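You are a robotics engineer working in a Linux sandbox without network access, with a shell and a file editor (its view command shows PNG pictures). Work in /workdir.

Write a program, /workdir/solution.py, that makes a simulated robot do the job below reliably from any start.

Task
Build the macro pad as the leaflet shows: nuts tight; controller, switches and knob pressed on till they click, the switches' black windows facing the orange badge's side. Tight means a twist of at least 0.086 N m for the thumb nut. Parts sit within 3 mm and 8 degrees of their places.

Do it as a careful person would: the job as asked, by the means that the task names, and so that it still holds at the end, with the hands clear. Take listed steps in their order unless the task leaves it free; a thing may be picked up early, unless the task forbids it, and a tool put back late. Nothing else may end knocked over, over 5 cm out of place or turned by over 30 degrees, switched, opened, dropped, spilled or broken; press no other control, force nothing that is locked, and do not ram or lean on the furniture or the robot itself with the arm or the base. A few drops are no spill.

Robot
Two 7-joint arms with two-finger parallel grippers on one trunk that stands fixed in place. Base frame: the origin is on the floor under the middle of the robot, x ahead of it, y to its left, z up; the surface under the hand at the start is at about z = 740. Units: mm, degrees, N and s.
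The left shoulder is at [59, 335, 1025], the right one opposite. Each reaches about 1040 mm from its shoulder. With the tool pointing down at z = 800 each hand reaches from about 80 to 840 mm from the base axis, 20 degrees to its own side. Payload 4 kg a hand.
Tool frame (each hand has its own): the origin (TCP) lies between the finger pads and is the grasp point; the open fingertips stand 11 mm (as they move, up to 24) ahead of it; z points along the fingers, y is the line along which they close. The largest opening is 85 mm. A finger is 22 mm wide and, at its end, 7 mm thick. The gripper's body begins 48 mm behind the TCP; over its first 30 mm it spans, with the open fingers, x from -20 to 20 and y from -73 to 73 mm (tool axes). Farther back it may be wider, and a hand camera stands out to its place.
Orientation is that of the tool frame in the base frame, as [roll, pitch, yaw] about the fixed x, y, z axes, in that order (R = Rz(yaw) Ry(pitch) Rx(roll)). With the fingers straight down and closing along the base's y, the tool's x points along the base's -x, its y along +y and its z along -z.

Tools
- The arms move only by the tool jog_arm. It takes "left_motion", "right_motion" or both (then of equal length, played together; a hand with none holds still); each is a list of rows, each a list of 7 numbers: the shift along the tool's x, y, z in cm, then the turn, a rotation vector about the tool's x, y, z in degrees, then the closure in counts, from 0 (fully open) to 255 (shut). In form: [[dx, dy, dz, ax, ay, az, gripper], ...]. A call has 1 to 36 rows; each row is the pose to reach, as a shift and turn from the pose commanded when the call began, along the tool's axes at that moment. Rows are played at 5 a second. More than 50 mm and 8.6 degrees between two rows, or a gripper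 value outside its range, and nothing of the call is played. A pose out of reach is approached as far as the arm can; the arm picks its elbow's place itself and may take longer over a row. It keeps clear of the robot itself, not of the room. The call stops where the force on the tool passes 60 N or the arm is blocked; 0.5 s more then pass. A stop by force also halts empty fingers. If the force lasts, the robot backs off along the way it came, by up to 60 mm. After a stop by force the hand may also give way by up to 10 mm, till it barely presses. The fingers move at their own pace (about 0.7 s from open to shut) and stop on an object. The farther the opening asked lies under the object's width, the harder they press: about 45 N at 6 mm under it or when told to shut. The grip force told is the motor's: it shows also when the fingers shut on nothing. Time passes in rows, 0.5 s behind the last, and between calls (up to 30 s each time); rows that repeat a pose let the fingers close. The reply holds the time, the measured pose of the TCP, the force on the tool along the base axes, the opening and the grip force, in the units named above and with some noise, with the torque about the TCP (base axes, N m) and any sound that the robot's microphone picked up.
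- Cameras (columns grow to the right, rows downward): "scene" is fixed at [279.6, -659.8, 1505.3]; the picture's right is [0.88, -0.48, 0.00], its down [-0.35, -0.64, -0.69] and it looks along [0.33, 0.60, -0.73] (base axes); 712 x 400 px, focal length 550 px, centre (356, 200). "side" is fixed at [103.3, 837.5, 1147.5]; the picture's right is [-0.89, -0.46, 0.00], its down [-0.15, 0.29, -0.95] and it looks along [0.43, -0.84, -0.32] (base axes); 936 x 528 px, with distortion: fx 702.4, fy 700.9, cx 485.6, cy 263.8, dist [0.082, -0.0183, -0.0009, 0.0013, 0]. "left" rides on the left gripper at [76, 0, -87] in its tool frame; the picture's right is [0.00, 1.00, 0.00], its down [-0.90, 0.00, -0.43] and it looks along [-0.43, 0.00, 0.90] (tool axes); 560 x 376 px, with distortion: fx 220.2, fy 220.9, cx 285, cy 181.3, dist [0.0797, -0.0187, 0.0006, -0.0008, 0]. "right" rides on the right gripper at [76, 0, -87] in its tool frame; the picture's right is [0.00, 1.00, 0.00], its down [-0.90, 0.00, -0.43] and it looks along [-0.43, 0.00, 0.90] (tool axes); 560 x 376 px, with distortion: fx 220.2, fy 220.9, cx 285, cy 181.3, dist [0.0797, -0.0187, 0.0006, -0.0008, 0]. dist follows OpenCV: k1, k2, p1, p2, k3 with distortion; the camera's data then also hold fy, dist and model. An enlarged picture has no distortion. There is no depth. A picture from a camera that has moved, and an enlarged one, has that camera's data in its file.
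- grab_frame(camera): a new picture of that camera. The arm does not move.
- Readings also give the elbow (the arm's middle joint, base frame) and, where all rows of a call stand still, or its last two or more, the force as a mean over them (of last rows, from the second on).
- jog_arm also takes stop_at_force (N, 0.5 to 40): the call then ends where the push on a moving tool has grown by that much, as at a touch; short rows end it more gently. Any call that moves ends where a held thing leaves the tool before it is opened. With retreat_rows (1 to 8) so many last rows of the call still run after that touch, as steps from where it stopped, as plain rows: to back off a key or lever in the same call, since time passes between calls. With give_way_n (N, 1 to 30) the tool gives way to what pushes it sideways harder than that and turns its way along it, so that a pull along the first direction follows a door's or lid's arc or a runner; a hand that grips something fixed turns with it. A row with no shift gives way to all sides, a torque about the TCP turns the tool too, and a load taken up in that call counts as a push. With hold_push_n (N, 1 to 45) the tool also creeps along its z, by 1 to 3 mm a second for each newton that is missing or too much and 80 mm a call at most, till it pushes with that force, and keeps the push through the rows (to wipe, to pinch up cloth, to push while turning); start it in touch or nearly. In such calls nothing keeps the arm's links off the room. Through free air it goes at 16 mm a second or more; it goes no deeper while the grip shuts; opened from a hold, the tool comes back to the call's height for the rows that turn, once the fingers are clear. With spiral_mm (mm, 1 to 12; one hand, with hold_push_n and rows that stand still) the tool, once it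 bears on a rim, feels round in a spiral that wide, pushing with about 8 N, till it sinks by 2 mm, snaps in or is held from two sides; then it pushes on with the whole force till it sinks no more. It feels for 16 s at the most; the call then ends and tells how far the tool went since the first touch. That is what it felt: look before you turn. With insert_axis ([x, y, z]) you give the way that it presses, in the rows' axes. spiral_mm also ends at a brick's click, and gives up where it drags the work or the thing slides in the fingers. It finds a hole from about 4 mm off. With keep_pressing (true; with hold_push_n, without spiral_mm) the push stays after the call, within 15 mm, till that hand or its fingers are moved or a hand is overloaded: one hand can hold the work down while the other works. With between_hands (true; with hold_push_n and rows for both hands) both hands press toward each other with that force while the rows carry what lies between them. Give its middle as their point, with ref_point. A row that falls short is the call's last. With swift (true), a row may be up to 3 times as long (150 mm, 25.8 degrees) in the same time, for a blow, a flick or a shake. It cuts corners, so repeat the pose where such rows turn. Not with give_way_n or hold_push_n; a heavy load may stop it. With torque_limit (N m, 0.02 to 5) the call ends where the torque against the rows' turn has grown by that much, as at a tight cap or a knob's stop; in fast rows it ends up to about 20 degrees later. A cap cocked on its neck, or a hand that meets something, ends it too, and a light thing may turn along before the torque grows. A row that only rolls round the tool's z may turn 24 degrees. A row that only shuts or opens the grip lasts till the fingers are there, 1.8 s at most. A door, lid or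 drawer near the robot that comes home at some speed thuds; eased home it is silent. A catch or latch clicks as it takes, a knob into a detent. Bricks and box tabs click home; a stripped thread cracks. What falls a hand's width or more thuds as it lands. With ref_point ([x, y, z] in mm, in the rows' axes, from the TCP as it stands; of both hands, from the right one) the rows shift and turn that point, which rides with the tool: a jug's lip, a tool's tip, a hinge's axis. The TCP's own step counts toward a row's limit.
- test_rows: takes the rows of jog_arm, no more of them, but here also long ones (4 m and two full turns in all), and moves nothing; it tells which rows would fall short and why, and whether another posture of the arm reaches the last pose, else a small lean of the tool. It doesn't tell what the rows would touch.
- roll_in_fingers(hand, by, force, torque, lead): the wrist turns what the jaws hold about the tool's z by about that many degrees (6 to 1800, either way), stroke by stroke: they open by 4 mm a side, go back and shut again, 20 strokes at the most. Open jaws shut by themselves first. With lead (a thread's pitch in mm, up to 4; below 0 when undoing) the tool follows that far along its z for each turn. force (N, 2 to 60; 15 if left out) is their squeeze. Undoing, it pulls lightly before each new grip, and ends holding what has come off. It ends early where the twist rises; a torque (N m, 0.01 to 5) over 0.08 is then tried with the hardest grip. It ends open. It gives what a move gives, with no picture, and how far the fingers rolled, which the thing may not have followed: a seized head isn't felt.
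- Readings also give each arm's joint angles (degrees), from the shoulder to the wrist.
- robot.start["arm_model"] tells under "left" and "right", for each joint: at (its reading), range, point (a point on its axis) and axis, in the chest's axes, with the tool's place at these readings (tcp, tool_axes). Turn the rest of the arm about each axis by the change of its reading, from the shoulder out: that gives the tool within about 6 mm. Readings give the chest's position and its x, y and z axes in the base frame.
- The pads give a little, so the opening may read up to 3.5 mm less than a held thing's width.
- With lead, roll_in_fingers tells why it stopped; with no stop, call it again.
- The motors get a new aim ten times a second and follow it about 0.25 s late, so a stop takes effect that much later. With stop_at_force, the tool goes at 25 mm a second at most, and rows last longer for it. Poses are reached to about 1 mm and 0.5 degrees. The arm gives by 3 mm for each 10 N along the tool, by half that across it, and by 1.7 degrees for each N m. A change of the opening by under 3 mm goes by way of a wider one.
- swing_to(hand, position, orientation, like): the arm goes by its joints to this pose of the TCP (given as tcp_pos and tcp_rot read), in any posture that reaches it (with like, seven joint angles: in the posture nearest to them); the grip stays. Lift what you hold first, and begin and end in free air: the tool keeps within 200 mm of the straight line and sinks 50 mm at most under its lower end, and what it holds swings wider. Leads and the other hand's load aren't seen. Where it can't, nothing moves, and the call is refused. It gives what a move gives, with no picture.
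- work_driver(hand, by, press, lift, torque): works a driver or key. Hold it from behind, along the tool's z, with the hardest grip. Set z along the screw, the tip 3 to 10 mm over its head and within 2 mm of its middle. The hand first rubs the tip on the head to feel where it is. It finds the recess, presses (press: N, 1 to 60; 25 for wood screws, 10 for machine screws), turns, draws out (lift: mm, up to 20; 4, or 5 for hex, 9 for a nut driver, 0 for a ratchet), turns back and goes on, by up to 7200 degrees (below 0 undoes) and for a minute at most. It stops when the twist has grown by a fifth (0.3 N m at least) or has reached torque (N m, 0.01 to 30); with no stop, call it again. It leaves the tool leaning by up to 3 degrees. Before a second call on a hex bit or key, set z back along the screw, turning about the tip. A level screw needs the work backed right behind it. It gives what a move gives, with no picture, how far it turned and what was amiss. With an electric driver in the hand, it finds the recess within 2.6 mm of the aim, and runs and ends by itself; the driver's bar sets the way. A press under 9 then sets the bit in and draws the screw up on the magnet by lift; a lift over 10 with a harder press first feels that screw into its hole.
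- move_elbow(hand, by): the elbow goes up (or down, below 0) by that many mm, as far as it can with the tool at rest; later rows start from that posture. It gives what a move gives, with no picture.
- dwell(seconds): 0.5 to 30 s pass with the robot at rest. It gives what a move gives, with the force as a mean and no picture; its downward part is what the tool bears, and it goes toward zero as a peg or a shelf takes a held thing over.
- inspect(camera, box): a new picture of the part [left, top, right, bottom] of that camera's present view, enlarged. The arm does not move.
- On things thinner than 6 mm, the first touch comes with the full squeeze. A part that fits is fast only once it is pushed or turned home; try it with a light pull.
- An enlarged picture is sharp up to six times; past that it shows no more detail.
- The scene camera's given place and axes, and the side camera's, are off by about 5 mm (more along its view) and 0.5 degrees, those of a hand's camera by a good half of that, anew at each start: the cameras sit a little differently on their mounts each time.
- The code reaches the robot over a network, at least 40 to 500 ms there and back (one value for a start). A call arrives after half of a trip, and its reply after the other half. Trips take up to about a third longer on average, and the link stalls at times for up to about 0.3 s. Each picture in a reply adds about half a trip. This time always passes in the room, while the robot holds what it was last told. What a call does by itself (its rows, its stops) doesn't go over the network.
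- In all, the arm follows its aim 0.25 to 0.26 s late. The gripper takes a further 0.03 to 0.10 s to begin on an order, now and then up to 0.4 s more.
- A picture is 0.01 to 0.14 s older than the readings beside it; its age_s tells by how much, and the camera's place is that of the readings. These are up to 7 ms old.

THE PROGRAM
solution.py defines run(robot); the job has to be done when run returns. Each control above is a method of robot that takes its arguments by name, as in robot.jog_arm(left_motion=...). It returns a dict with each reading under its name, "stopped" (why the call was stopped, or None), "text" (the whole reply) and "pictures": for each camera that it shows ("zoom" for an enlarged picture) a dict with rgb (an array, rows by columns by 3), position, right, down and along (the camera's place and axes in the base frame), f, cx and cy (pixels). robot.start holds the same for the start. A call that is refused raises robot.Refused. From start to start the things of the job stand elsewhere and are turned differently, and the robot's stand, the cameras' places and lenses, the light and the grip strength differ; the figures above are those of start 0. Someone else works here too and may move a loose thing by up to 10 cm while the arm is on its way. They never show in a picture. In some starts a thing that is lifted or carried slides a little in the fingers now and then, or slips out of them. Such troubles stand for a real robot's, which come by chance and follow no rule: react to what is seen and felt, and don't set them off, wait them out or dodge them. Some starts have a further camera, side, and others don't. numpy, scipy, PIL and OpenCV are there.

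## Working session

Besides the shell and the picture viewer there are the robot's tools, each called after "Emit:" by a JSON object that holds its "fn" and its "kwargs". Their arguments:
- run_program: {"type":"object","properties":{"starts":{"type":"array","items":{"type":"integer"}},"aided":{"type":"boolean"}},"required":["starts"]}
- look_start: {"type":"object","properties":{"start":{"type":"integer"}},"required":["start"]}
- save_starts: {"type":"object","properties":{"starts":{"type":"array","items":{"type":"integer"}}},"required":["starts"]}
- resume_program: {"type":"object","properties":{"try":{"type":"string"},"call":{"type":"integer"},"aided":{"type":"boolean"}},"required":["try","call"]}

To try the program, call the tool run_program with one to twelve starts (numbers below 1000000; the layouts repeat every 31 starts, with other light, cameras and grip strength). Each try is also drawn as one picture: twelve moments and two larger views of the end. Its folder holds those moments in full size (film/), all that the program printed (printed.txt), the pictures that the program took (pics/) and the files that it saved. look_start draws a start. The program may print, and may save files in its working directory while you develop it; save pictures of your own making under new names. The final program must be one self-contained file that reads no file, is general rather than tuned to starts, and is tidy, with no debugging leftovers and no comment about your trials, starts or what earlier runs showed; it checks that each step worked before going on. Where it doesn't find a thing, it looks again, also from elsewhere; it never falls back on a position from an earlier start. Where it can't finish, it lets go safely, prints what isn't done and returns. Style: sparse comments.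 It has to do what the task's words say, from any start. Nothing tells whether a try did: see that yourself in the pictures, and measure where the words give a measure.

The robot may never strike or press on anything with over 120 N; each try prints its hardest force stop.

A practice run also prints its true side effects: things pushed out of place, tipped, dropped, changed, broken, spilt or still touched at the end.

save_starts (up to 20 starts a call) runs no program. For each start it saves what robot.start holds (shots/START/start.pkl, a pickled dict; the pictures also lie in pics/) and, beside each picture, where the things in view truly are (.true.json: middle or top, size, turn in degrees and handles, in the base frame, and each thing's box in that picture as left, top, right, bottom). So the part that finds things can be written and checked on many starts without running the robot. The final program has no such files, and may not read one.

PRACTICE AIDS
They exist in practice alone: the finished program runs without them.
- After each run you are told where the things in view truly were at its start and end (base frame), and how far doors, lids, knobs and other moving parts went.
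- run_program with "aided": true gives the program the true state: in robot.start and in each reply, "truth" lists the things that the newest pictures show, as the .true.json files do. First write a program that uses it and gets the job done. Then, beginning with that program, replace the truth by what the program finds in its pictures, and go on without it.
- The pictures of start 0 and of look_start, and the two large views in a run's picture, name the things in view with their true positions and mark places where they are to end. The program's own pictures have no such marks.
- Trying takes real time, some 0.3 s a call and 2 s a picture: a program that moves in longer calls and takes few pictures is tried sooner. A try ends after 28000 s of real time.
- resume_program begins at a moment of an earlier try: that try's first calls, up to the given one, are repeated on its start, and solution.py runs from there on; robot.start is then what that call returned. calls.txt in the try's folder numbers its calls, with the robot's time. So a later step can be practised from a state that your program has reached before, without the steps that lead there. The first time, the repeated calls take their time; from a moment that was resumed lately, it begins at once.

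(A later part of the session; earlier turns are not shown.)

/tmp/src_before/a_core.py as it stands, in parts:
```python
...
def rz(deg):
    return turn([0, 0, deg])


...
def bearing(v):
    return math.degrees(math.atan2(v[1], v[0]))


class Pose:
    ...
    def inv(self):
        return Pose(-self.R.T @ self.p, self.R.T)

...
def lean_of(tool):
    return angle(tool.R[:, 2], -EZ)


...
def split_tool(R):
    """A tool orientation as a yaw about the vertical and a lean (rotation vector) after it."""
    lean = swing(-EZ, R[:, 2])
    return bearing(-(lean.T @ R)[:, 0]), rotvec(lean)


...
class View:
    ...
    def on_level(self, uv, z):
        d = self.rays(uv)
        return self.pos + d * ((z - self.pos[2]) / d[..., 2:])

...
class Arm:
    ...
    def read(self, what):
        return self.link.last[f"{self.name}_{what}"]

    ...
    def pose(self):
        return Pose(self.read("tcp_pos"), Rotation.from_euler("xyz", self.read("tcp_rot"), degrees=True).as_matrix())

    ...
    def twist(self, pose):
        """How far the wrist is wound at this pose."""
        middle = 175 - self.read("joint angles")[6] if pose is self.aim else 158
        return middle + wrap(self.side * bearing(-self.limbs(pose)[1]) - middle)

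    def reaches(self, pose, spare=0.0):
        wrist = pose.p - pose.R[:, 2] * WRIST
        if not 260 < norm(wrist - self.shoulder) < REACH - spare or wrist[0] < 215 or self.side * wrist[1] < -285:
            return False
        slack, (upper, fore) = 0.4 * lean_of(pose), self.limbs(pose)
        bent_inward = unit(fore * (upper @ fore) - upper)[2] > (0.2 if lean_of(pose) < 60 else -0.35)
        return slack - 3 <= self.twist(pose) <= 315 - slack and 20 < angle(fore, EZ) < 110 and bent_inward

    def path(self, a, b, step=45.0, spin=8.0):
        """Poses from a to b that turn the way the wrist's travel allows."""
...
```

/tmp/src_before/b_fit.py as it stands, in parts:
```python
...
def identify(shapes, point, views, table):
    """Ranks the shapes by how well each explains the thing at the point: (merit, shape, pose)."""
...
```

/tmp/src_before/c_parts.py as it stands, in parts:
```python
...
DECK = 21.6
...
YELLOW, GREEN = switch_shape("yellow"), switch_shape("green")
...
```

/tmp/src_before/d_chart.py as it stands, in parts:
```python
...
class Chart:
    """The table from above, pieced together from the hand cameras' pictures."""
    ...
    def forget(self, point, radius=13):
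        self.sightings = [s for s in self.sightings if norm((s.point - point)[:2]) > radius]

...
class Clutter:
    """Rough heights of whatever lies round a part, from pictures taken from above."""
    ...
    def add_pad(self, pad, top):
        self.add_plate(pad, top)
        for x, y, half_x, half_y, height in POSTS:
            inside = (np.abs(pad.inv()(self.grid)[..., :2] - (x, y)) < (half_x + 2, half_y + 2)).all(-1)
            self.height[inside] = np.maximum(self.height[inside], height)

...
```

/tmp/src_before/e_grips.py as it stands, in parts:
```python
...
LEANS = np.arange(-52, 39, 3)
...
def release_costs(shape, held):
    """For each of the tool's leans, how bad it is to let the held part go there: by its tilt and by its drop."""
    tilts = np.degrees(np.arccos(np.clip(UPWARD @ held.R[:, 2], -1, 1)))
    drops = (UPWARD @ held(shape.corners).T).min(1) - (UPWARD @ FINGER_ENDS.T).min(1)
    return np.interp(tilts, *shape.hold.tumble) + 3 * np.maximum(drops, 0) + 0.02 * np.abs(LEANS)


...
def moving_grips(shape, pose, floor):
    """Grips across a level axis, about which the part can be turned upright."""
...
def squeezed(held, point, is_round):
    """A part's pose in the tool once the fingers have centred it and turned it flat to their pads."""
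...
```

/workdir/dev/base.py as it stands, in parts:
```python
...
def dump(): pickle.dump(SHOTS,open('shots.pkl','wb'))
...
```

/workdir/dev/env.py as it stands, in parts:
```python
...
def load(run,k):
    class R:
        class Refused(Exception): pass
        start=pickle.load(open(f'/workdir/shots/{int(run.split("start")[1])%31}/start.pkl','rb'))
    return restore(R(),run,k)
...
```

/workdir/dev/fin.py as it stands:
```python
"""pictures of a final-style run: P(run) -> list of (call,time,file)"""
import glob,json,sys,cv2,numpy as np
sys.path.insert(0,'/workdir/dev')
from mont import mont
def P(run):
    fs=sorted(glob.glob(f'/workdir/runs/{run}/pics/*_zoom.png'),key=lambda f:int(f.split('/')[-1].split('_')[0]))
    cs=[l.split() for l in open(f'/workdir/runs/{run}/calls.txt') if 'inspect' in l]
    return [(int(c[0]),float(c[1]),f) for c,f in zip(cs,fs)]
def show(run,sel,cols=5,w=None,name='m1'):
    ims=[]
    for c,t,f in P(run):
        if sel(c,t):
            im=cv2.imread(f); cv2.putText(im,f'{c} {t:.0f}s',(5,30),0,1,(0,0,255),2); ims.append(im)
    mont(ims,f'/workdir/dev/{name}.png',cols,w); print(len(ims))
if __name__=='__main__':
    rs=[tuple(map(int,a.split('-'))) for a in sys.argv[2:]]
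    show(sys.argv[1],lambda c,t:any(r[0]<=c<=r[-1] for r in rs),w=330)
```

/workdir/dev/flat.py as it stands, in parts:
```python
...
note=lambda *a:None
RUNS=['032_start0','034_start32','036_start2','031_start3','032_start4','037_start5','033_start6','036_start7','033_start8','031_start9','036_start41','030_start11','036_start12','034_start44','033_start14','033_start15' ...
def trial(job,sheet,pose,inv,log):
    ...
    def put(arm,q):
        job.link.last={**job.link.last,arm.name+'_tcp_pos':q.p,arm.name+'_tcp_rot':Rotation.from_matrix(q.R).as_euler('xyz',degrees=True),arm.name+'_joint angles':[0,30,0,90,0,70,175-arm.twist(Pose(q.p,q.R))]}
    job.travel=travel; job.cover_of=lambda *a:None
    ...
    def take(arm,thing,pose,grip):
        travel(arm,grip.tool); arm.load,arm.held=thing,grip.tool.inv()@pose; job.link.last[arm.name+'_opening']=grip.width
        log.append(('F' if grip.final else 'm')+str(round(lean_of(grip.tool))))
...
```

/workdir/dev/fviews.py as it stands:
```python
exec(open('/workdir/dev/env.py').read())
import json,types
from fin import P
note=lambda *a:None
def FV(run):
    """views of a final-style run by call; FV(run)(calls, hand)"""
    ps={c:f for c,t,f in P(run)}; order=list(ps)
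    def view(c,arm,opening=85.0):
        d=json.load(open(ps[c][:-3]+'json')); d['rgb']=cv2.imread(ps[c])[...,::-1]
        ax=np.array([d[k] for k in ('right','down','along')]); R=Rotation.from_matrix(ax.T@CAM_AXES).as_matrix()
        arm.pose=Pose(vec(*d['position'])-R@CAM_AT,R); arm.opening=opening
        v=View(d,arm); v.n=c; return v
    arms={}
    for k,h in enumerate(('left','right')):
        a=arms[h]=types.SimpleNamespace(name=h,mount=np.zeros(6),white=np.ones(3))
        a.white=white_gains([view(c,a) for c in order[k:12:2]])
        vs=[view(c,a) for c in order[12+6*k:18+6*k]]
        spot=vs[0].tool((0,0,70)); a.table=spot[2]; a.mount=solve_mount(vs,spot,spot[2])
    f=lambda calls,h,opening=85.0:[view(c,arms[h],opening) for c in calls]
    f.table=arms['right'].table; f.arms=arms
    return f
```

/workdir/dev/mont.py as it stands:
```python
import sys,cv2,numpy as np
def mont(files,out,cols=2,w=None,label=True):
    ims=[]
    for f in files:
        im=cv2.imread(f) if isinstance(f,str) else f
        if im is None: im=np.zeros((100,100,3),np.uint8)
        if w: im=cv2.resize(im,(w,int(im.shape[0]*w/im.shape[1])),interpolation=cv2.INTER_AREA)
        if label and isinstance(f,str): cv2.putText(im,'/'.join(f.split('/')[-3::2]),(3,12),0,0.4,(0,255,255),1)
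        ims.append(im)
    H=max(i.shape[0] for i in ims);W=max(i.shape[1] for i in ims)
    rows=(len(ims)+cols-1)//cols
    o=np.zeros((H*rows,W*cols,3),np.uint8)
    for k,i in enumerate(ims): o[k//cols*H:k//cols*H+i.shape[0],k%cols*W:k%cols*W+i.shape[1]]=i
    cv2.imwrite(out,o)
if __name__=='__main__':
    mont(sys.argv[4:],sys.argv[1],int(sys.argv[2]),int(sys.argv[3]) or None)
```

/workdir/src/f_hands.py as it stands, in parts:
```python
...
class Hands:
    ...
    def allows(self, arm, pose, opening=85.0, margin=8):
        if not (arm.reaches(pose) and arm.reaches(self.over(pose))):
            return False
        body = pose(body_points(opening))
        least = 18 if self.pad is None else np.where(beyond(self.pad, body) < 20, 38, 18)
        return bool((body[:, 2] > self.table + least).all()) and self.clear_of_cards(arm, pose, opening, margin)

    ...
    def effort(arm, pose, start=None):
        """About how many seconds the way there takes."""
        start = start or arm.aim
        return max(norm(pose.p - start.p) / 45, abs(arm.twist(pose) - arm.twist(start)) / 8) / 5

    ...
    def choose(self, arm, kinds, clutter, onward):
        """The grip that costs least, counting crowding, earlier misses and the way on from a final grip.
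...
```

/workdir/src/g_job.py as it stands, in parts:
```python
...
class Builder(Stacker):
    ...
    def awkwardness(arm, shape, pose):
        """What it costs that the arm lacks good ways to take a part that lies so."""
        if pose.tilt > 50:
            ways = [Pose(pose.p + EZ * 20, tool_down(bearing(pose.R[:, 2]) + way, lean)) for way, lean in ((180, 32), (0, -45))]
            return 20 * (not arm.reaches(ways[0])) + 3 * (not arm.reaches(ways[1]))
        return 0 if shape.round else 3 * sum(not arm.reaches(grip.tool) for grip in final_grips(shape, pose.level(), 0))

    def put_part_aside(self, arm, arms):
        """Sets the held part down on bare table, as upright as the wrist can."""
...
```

View /workdir/dev/m1.png

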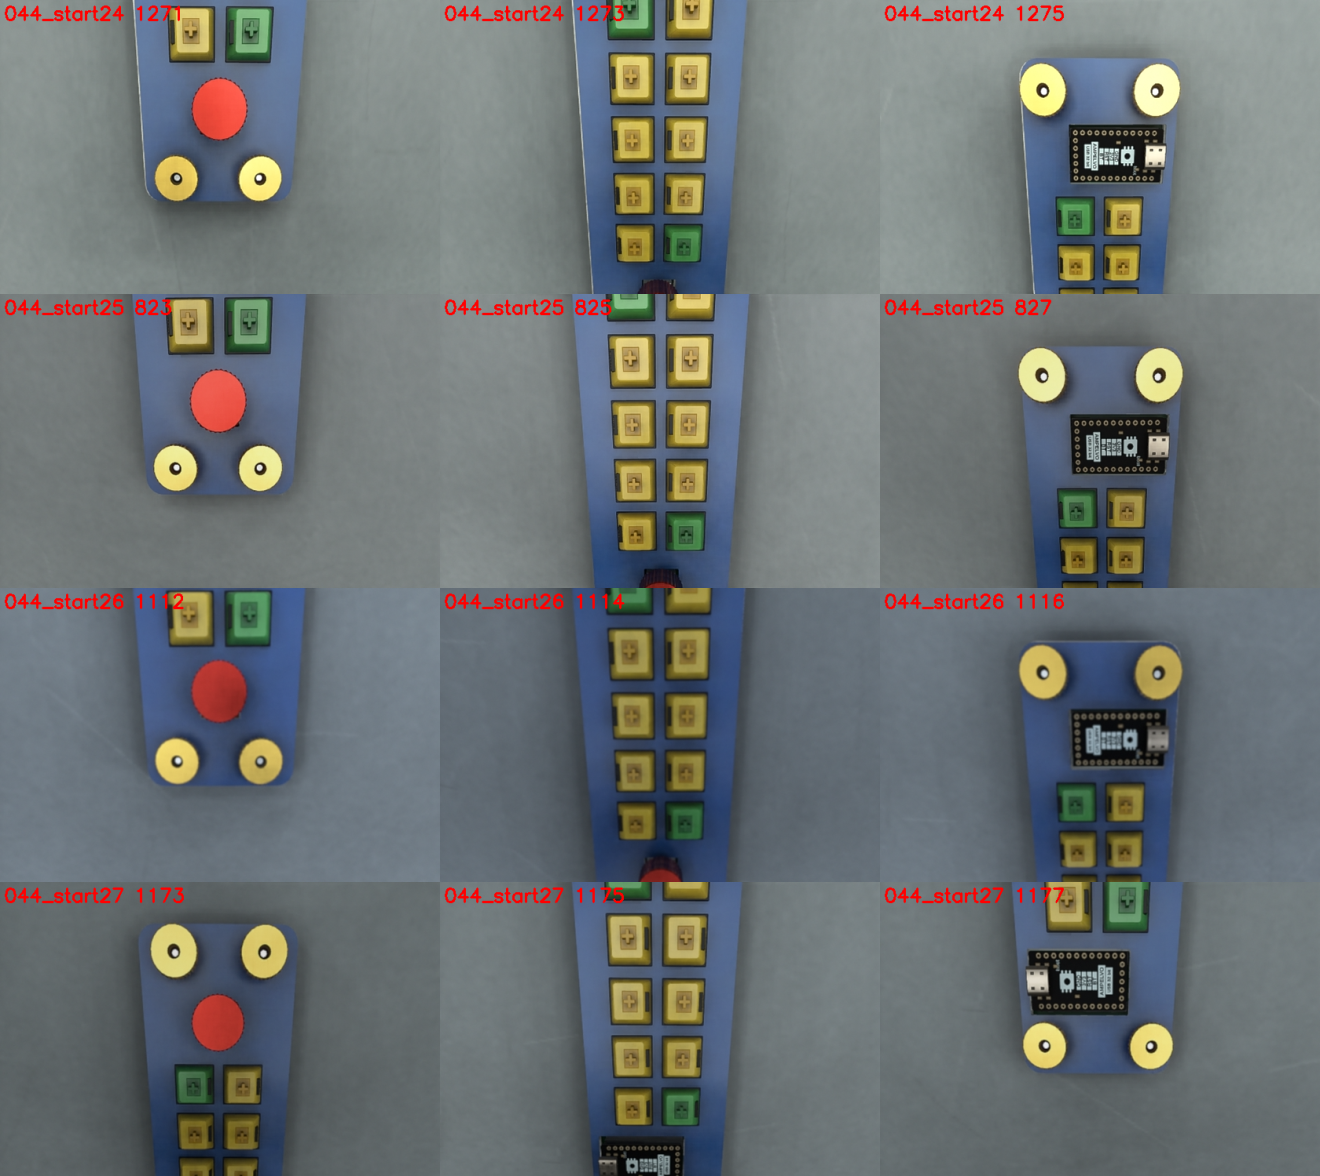

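```bash
cd /workdir && cat > /tmp/t2.py <<'E'
import sys; sys.path.insert(0,'/workdir/dev')
from fin import *
run=sys.argv[1]; lo,hi=map(int,sys.argv[2:4]); out=[]
for c,t,f in P(run):
    d=json.load(open(f[:-3]+'json'))
    if lo<=c<=hi:
        ax=np.array([d[k] for k in ('right','down','along')]); r=np.array([(280-d['cx'])/d['f'],(188-d['cy'])/d['f'],1])@ax; p=np.array(d['position']); q=p+r*(750-p[2])/r[2]
        z=d['f']/222
        out.append('S' if 1.6<z<1.95 else f"{c}[{t:.0f}s z{z:.1f} {q[0]:.0f},{q[1]:.0f}]")
print(' '.join(out).replace('S '*12,'\nSURVEY '))
E
python3 /tmp/t2.py 044_start27 700 1180
```

```text
704[1242s z3.2 603,47] 706[1244s z3.6 611,47] 708[1248s z3.2 647,7] 710[1250s z3.6 645,5] 720[1267s z3.2 562,-64] 722[1269s z3.6 563,-60] 733[1289s z3.2 553,-60] 735[1291s z3.6 556,-54] 745[1308s z3.2 553,-59] 747[1309s z3.6 557,-54] 757[1324s z3.2 554,-60] 759[1326s z3.6 559,-53] 770[1340s z3.2 553,-59] 772[1342s z3.6 560,-54] 782[1357s z3.2 554,-59] 784[1359s z3.6 560,-55] 
SURVEY 816[1398s z2.3 500,32] 818[1400s z2.3 569,35] 820[1401s z2.3 637,40] 822[1405s z3.2 607,49] 824[1407s z3.6 609,57] 826[1410s z3.2 556,-66] 828[1411s z3.6 557,-66] 839[1427s z3.2 495,-71] 841[1429s z3.6 499,-68] 851[1442s z3.2 496,-71] 853[1444s z3.6 497,-69] 864[1459s z3.2 495,-71] 866[1460s z3.6 499,-67] 876[1475s z3.2 495,-71] 878[1477s z3.6 497,-69] 888[1490s z3.2 495,-71] 890[1492s z3.6 497,-69] 901[1506s z3.2 495,-71] 903[1508s z3.6 497,-69] 
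SURVEY 934[1544s z2.3 503,32] 936[1545s z2.3 570,36] 938[1547s z2.3 640,40] 940[1550s z3.2 497,-68] 942[1552s z3.6 496,-67] 952[1566s z3.2 555,-65] 954[1568s z3.6 559,-63] 964[1582s z3.2 561,-65] 966[1584s z3.6 565,-61] 977[1598s z3.2 561,-65] 979[1600s z3.6 563,-61] 989[1614s z3.2 561,-64] 991[1616s z3.6 564,-62] 1001[1629s z3.2 561,-65] 1003[1630s z3.6 563,-62] 1013[1644s z3.2 561,-65] 1015[1646s z3.6 564,-63] 
SURVEY 1046[1680s z2.3 502,32] 1048[1682s z2.3 570,36] 1050[1684s z2.3 639,40] 1053[1690s z3.2 576,-429] 1055[1692s z3.6 573,-422] 1067[1714s z3.2 606,-133] 1069[1716s z3.6 601,-131] 1075[1726s z4.5 694,40] 1076[1726s z2.8 587,34] 1086[1737s z3.2 477,58] 1088[1739s z3.6 485,59] 1090[1742s z3.2 561,-60] 1092[1744s z3.6 559,-60] 1102[1765s z3.2 616,-61] 1104[1767s z3.6 622,-66] 1116[1789s z3.2 623,-64] 1118[1791s z3.6 622,-62] 1128[1808s z3.2 621,-66] 1130[1810s z3.6 622,-63] 1136[1823s z4.5 516,-34] 1137[1823s z2.9 599,29] 1150[1843s z3.2 379,-100] 1152[1844s z3.6 377,-101] 1160[1858s z4.5 517,-16] 1161[1858s z2.9 626,49] 1173[1873s z2.3 624,43] 1175[1874s z2.3 556,39] 1177[1876s z2.3 489,35]
```

```bash
cd /workdir && python3 dev/fin.py 044_start27 708-735 826-853 952-966 1090-1130
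```

```text
24
```

View /workdir/dev/m1.png

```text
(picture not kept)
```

```bash
cd /workdir && cat src/c_parts.py; sed -n '/^def identify/,/^class /p' src/b_fit.py src/d_chart.py
```

```text
# ---------------------------------------------------------------- the kit, in the frame of the steel base

STUDS = [(-82, 19), (-82, -19), (82, 15), (82, -15)]
STUD_TOP = 28.0
NUT_TWIST = 0.11
RACK = 12.0
DECK = 21.6
KEYS = [((col - 2) * 19.05, row * 9.525) for row in (1, -1) for col in range(5)]
GREEN_KEYS = [KEYS[5], KEYS[4]]
YELLOW_KEYS = [key for key in KEYS if key not in GREEN_KEYS]
WINDOWS = [(-61, 6.8, 21.4, 36.4), (61, 0, 14.6, 14.6)]
POSTS = [(*stud, 2, 2, STUD_TOP) for stud in STUDS] + [(61, 0, 3, 3, 34.8), (-61.1, 5.8, 9, 15, 25.1)]
STUD_TIPS = spots(STUDS, STUD_TOP, 1.08)
SOCKETS = spots([(-61.1 + x, 5.8 + 2.54 * (k - 5.5)) for x in (-7.62, 7.62) for k in range(12)], 25.1, 0.5, 4)
PIN_HOLES = [(-3.81, 2.54, -5), (2.54, 5.08, -5)]
LEDS = [(*p, 1.6, *n, BY_LIGHT, 0) for x, y in KEYS for p, n in border(x, y - 5.08, 2.05, 1.2, 0.45)]
BOARD_MARKS = Flat([(x, y, z + 15, *rest) for x, y, z, *rest in LEDS] + SOCKETS)

BASE = Sheet("steel base", None, 0.0, 9.5, BY_ANY, prints=STUD_TIPS, bevel=0.6)
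PLATES = [
    Sheet("bottom frame", "orange", 10.0, 5.0, BY_COLOUR, [(0, 0, 142, 40)], STUDS,
          handles=[(vec(x, 0, -1.0), 90, 21.0, 5.0) for x in (-81.5, 81.5)]),
    Sheet("circuit board", "board", 15.0, 1.6, BY_COLOUR, (), STUDS, spots(STUDS, 1.6, 4.1) + LEDS,
          handles=[(vec(-61.1, 5.8, 3.5), 90, 17.8, 10.1)]),
    Sheet("spacer frame", None, 16.6, 3.5, BY_LIGHT, [(0, 0, 96, 39)] + WINDOWS, STUDS,
          handles=[(vec(-81.85, 5, -1.8), 90, 20.3, 3.5)]),
    Sheet("switch plate", "blue", 20.1, 1.5, BY_COLOUR, [(x, y, 14.4, 14.4) for x, y in KEYS] + WINDOWS, STUDS,
          handles=[(vec(-81.85, 5, -3.5), 90, 20.3, 1.5)]),
]

# For mounting: where the fingertips go, the turn of their closing line, the width there, how far under it they aim, the
# part's top, the height above its seat at which it hovers, and that at which a stop means a miss. For moving it about:
# its waist, the widths there, and how far from upright it will be once let go at each tilt.
Hold = namedtuple("Hold", "tips closing width squeeze top hover rim waist spans tumble")
BLOCK_TUMBLE = (0, 15, 30, 45, 80, 100, 135, 180), (0, 4, 20, 50, 36, 36, 70, 80)
SWITCH_TUMBLE = (2, 9, 18, 25, 31, 42, 66, 74, 87, 104, 114, 130, 180), (0, 35, 35, 8, 8, 55, 55, 44, 55, 36, 36, 66, 80)


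def switch_shape(colour):
    """The origin is under the flange; the window is on the -y side. A hard squeeze would shoot the tapered top out."""
    return Shape(
        f"{colour} switch", colour, 4, Hold((0, 0, 2.8), 0, 11.5, 2.4, 6.2, 9.0, 2.8, (0, 0, 0.4), (15.4, 15.4), SWITCH_TUMBLE),
        (box(7.8, 7.8, (0, 0.8)), DARK),
        (tapered((7.3, 7.3, 0.8), (5.8, 4.9, 6.2), cut=0.6), PAINT),
        (tapered((6.95, 6.95, 0), (6.95, 6.95, -2.1), (6.1, 6.1, -5.2), cut=0.3), DARK),
        (drum((1.95, -5.2), (1.95, -7.0), (1.2, -8.25), sides=8), DARK),
        (box(2.9, (-6.5, -5.0), (1.8, 5.2)), DARK),
        (tapered((2.0, 2.0, 6.2), (2.0, 2.0, 9.8), cut=1.35), PAINT),
        recess=((0, -1, 0.44), *([(x, z / 3 - 6.9, z) for x in xs for z in (2.6, 3.5, 4.4)]
                                 for xs in ((0, -1, 1, -2, 2), (-4.4, 4.4)))))


YELLOW, GREEN = switch_shape("yellow"), switch_shape("green")
NUT = Shape(
    "thumb nut", "brass", 360, Hold((0, 0, 5.5), 0, 15.6, 10, 10.5, 9.0, 5.0, (0, 0, 7.5), (15.6, 15.6), BLOCK_TUMBLE),
    (drum((7.9, 3.0), (7.9, 10.5)), PAINT), (drum((4.8, 0), (4.8, 3.0)), PAINT),
    dot(7.9, 10.5, FACE), dot(2.15, 10.53, PIT), dot(4.8, 0, FACE), dot(2.15, -0.03, PIT))
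KNOB = Shape(
    "knob", "red", 360, Hold((0, 0, 7.0), 0, 17.7, 10, 16.0, 12.5, 7.0, (0, 0, 9.0), (17.7, 17.7), BLOCK_TUMBLE),
    (drum((8.8, 0), (8.8, 15.3), (8.55, 16.0)), PAINT), dot(3.1, 0, PIT),
    recess=(-EZ, drum((2.9, 0), (1.5, 0)), drum((6.3, 0))))
CONTROLLER = Shape(
    "controller", None, 1, Hold((0, -6.7, 3.2), 90, 18.1, 10, 7.8, 6.5, 2.9, (0, 0, 7.0), (18.1, 33.5), BLOCK_TUMBLE),
    (box(9, 16.5, (6.2, 7.8)), DARK),
    *[(box((s * 6.35, s * 8.9), (-16.1, 14.3), (3.9, 6.2)), DARK) for s in (-1, 1)],
    *[(box((s * 7.2, s * 8.05), (-15.2, 13.6), (0, 3.9)), HIDDEN) for s in (-1, 1)],
    (box(4.45, (10, 17.4), (7.8, 11)), HIDDEN),
    *[(box(half, span, (7.8, 7.84)), BRIGHT)
      for half, span in ((2.4, (1.6, 6.4)), (2.8, (-6.3, 0.8)), (4.8, (-9.1, -6.8)), (4, (-11.6, -9.1)))])
SHAPES = [NUT, CONTROLLER, GREEN, YELLOW, KNOB]

# A place on the pad for a part, with the marks that show where exactly it is.
Slot = namedtuple("Slot", "name shape pose marks")
SLOTS = [Slot(f"thumb nut {k + 1}", NUT, Pose((*STUDS[n], DECK)), Flat(spots([STUDS[n]], STUD_TOP, 1.08)))
         for k, n in enumerate((0, 3, 1, 2))]
SLOTS.append(Slot("controller", CONTROLLER, Pose((-61.2, 6.7, 21.5)), Flat(SOCKETS)))
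SLOTS += [Slot(f"green switch {k + 1}", GREEN, Pose((*key, DECK)), None) for k, key in enumerate(GREEN_KEYS)]
SLOTS += [Slot(f"yellow switch {k + 1}", YELLOW, Pose((*key, DECK)), None) for k, key in enumerate(YELLOW_KEYS)]
SLOTS.append(Slot("knob", KNOB, Pose((61, 0, 25.2)), Flat(spots([(61, 0)], 34.8, 1.6))))
def identify(shapes, point, views, table):
    """Ranks the shapes by how well each explains the thing at the point: (merit, shape, pose)."""
    best = {}
    for upright in (True, False):
        for shape in shapes:
            pose, score = recognise(shape, point, views, table, upright)
            score += 0.04 * upright
            if shape not in best or score > best[shape][0]:
                best[shape] = score, shape, pose
            if score > (0.905 if upright else 0.8):
                return sorted(best.values(), key=lambda t: -t[0])
    return sorted(best.values(), key=lambda t: -t[0])


# ---------------------------------------------------------------- what lies where

TABLE_TINT = vec(0.955, 1.012, 1.033)


def white_gains(views):
    tint = np.median([np.median(view.rgb.reshape(-1, 3), 0) for view in views], 0)
    return np.clip(TABLE_TINT / (tint / tint.mean()), 0.85, 1.18)


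def components(mask):
    n, label, stats, middles = cv2.connectedComponentsWithStats(mask.astype(np.uint8), connectivity=4)
    return label, [(k, stats[k], middles[k]) for k in range(1, n)]


class Sighting:
```

```bash
cd /workdir && cat > /tmp/t3.py <<'E'
exec(open('/workdir/dev/fviews.py').read())
F=FV('044_start27'); calls=[c for c,t,f in P('044_start27')]
i=calls.index(934); sv=calls[i-12:i]
views=[F([c],('left','right')[k%2])[0] for k,c in enumerate(sv)]
job=load('033_start15',20); job.table=F.table; job.chart=Chart(F.table,views); job.pad=Pose((564,38,F.table),rz(3)); job.missed=[]
pickle.dump((F.table,job.chart.room,[s.point for s in job.chart.sightings]),open('/tmp/c27.pkl','wb'))
note=lambda *a:print('  ',*a)
def put(arm,q):
    job.link.last={**job.link.last,arm.name+'_tcp_pos':q.p,arm.name+'_tcp_rot':Rotation.from_matrix(q.R).as_euler('xyz',degrees=True),arm.name+'_joint angles':[0,30,0,90,0,70,175-arm.twist(Pose(q.p,q.R))]}; arm.aim=q
for pair in ([720,722],[733,735],[851,853],[964,966],[1090,1092],[1102,1104]):
    best=None
    for arm in job.arms:
        vs=F(pair,arm.name); pt=vs[0].on_level(vs[0].size/2,F.table+10)
        r=identify([YELLOW],pt,vs,F.table)[0]
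        if best is None or r[0]>best[0][0]: best=r,arm,vs
    (score,shape,pose),arm,vs=best; print(pair,arm.name,round(score,2),pose,'up bearing',round(bearing(pose.R[:,2])))
    put(arm,vs[1].tool); job.chart.forget(pose.p,40)
    clutter=Clutter([vs[0]],pose(shape.corners),job.table,45); clutter.add_pad(job.pad,DECK)
    g=job.choose(arm,[(l,k(shape,pose,job.table)) for l,k in ((0,final_grips),(25,moving_grips),(90,rough_grips))],clutter,lambda g:0)
    put(arm,g.tool); arm.load=shape; arm.held=squeezed(g.tool.inv()@pose,g.point,False); job.link.last[arm.name+'_opening']=15
    print('   tool yaw',round(split_tool(g.tool.R)[0]),'twist',round(arm.twist(g.tool)),'release min',release_costs(shape,arm.held).min().round(1),LEANS[release_costs(shape,arm.held).argmin()],'awk',job.awkwardness(arm,shape,pose))
    job.set_down=lambda arm,tool,ab:print('   down',tool@arm.held,'up bearing',round(bearing((tool@arm.held).R[:,2])),'lean',round(lean_of(tool)),'awk',job.awkwardness(arm,shape,tool@arm.held))
    job.put_part_aside(arm,{arm}); job.chart.sightings.pop(); arm.load=None
    gs=sorted(moving_grips(shape,pose,job.table),key=lambda g:g.cost)[:5]
    print('   best',[(round(g.cost),round(lean_of(g.tool)),round(arm.twist(g.tool)),arm.reaches(g.tool),job.allows(arm,g.tool,24,0),round(job.effort(arm,g.tool,vs[1].tool),1)) for g in gs])
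E
timeout 500 python3 /tmp/t3.py
```

```text
[720, 722] left 0.91 <[559.54 -62.09 746.39] tilt 117.2 yaw 75.7> up bearing 76
   grip left moving cost 59.28089804401776 62.721104709561075 lean 30.000004228885093 at [0.  0.  0.4] crowd 0.0
   tool yaw -104 twist 252 release min 29.8 -52 awk 0
   down <[559.47 -62.53 746.01] tilt 104.2 yaw 45.0> up bearing 45 lean 17 awk 0
   best [(40, 38, 241, np.True_, False, 3.2), (47, 39, 225, np.True_, False, 2.8), (47, 39, 252, np.True_, False, 3.4), (56, 52, 46, np.True_, False, 1.7), (58, 53, 60, np.True_, False, 1.4)]
[733, 735] left 0.9 <[554.02 -62.77 746.38] tilt 117.5 yaw 149.7> up bearing 60
   grip left moving cost 63.21837464657795 63.74108633365484 lean 31.34011350466789 at [0.  0.  0.4] crowd 0.0
   tool yaw -120 twist 255 release min 28.0 -52 awk 0
   down <[559.63 -62.64 746.01] tilt 107.4 yaw 150.0> up bearing 60 lean 20 awk 0
   best [(40, 38, 239, np.True_, False, 0.9), (47, 39, 226, np.True_, False, 1.2), (56, 52, 51, np.True_, False, 5.6), (58, 53, 64, np.True_, False, 5.3), (58, 53, 38, np.True_, False, 6.0)]
[851, 853] left 0.89 <[493.33 -68.67 746.96] tilt 117.3 yaw -135.3> up bearing 45
   grip left moving cost 63.6 63.87344251631215 lean 0.1336636484916681 at [0.  0.  0.4] crowd 0.0
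   tool yaw 45 twist 88 release min 36.1 5 awk 0
   down <[553.49 -62.51 745.97] tilt 112.3 yaw -135.0> up bearing 45 lean 5 awk 0
   best [(40, 38, 231, np.True_, False, 3.5), (43, 52, 47, np.True_, False, 1.1), (46, 39, 241, np.True_, False, 3.8), (46, 39, 219, np.True_, False, 3.2), (56, 52, 46, np.True_, False, 1.1)]
[964, 966] left 0.89 <[560.46 -61.65 747.15] tilt 116.7 yaw -134.8> up bearing 45
   grip left moving cost 63.6 63.88146208515753 lean 0.24345406264982386 at [0.  0.  0.4] crowd 0.0
   tool yaw 45 twist 83 release min 36.1 5 awk 0
   down <[559.49 -62.51 745.93] tilt 111.7 yaw -135.0> up bearing 45 lean 5 awk 0
   best [(40, 38, 238, np.True_, False, 3.8), (42, 52, 59, np.True_, False, 0.6), (46, 39, 226, np.True_, False, 3.5), (46, 39, 253, False, False, 4.2), (56, 52, 58, np.True_, False, 0.7)]
[1090, 1092] right 0.87 <[559.92 -60.9  744.68] tilt 117.3 yaw 46.3> up bearing 46
   grip right moving cost 64.3 67.4660770832651 lean 12.000757530656935 at [0.  0.  0.4] crowd 0.0
   tool yaw -133 twist 153 release min 36.3 -16 awk 23
   down <[559.38 -61.64 746.03] tilt 113.3 yaw -30.0> up bearing -30 lean 16 awk 0
   best [(42, 38, 164, False, False, 3.4), (54, 53, -18, False, False, 1.1), (55, 53, -17, False, False, 1.1), (56, 52, -18, False, False, 1.1), (59, 30, 165, False, False, 3.5)]
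[1102, 1104] left 0.89 <[612.08 -61.03 745.77] tilt 117.7 yaw 45.1> up bearing -45
   grip left moving cost 63.58 63.8883871966306 lean 0.23082847775129192 at [0.  0.  0.4] crowd 0.0
   tool yaw 135 twist 171 release min 36.1 -4 awk 23
   down <[559.5  -62.5  746.29] tilt 113.7 yaw 135.0> up bearing 45 lean 4 awk 0
   best [(41, 38, 171, False, False, 0.3), (56, 52, -10, False, False, 4.5), (56, 53, -11, False, False, 4.5), (57, 53, -10, False, False, 4.5), (59, 55, -9, False, False, 4.5)]
```

```bash
cd /workdir && python3 /tmp/t2.py 044_start26 280 720 | sed 's/ [0-9]*\[[0-9]*s z3.6[^]]*\]//g'; echo; python3 /tmp/t2.py 043_start23 380 560 | sed 's/ [0-9]*\[[0-9]*s z3.6[^]]*\]//g'; echo;  python3 /tmp/t2.py 042_start18 280 520 | sed 's/ [0-9]*\[[0-9]*s z3.6[^]]*\]//g'
```

```text
SURVEY 300[645s z2.3 479,31] 302[648s z2.3 545,48] 304[650s z2.3 611,66] 307[658s z3.2 731,-21] 312[671s z3.2 729,46] 316[677s z3.2 611,-46] 320[682s z3.2 587,-74] 324[689s z3.2 450,-35] 329[699s z3.2 548,-275] 333[706s z3.2 737,-261] 346[735s z3.2 436,-183] 354[750s z4.5 549,184] 355[751s z2.8 617,91] 382[881s z3.2 401,-245] 387[893s z3.2 328,-284] 392[904s z3.2 535,-351] 397[918s z3.2 588,-73] 401[925s z3.2 541,-42] 405[930s z3.2 441,-118] 409[936s z3.2 664,-75] 413[942s z3.2 795,-342] 
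SURVEY 439[985s z2.3 483,31] 441[987s z2.3 547,48] 443[990s z2.3 614,65] 447[1002s z3.2 736,-19] 451[1011s z3.2 447,-31] 455[1018s z3.2 607,-44] 460[1030s z3.2 728,47] 466[1049s z3.2 404,-243] 470[1056s z3.2 548,-270] 476[1071s z3.2 328,-281] 482[1088s z3.2 589,-72] 486[1097s z3.2 536,-345] 490[1107s z3.2 849,-314] 496[1133s z3.2 543,-41] 500[1140s z3.2 438,-115] 504[1147s z3.2 656,-76] 508[1157s z3.2 795,-342] 513[1171s z3.2 587,-75] 
SURVEY 538[1208s z2.3 481,31] 540[1210s z2.3 546,48] 542[1213s z2.3 612,66] 546[1226s z3.2 735,-19] 552[1245s z3.2 729,46] 558[1264s z3.2 611,-44] 562[1270s z3.2 448,-31] 566[1280s z3.2 399,-242] 570[1287s z3.2 548,-275] 575[1297s z3.2 328,-281] 579[1304s z3.2 447,-33] 585[1322s z3.2 588,-73] 597[1346s z3.2 488,139] 608[1364s z4.5 433,-71] 614[1373s z3.2 390,-13] 622[1386s z4.5 425,-90] 628[1395s z3.2 390,-14] 636[1408s z4.5 427,-89] 642[1417s z3.2 390,-13] 
SURVEY 672[1463s z2.3 482,30] 674[1466s z2.3 547,48] 676[1468s z2.3 611,65] 678[1472s z3.2 392,-18] 691[1501s z3.2 557,154] 703[1525s z3.2 526,148] 713[1541s z4.5 425,124] 714[1541s z2.8 467,16]

381[938s z3.2 425,34] 385[945s z3.2 680,-178] 397[970s z3.2 598,-15] 405[986s z4.5 356,-225] 406[987s z2.8 409,-124] 432[1107s z3.2 706,-166] 441[1127s z4.5 589,-99] 442[1128s z2.8 497,-13] 450[1141s z3.2 512,-172] 462[1170s z3.2 455,-211] 474[1193s z3.2 431,-205] 483[1215s z4.5 371,-75] 484[1216s z2.9 475,-22] 491[1230s z3.2 681,-303] 495[1239s z3.2 516,-476] 
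SURVEY 520[1284s z2.3 408,-103] 522[1287s z2.3 455,-54] 524[1289s z2.3 502,-4] 526[1292s z3.2 471,-19] 530[1300s z3.2 521,65] 538[1317s z4.5 359,-168] 539[1318s z2.8 435,-88] 547[1331s z3.2 519,-101]

283[647s z3.2 703,-110] 292[662s z4.5 548,5] 293[663s z2.8 587,113] 332[823s z3.2 684,-198] 
SURVEY 362[869s z2.3 456,178] 364[871s z2.3 513,140] 366[874s z2.3 570,103] 369[882s z3.2 628,-143] 378[897s z4.5 418,62] 379[898s z2.8 431,175] 398[926s z4.5 419,62] 399[927s z2.8 431,173] 414[949s z4.5 420,66] 420[959s z3.2 426,79] 424[966s z3.2 462,-30] 429[977s z3.2 655,141] 433[984s z3.2 369,74] 437[992s z3.2 334,-15] 441[999s z3.2 662,176] 445[1006s z3.2 374,-84] 449[1012s z3.2 456,-95] 453[1020s z3.2 464,-34] 459[1038s z3.2 719,-271] 465[1059s z3.2 655,140] 470[1069s z3.2 543,-288] 475[1080s z3.2 658,96] 479[1086s z3.2 688,49] 484[1098s z3.2 578,-189] 488[1107s z3.2 458,-261] 492[1114s z3.2 673,-261] 496[1122s z3.2 458,-427] 500[1129s z3.2 549,-484] S S S S S S S S S S
```

```bash
cd /workdir && python3 dev/fin.py 044_start26 320-322 397-399 482-484 513-515 585-644 678-705 && cp dev/m1.png dev/m2.png && python3 dev/fin.py 043_start23 491-532
```

```text
27
23
```

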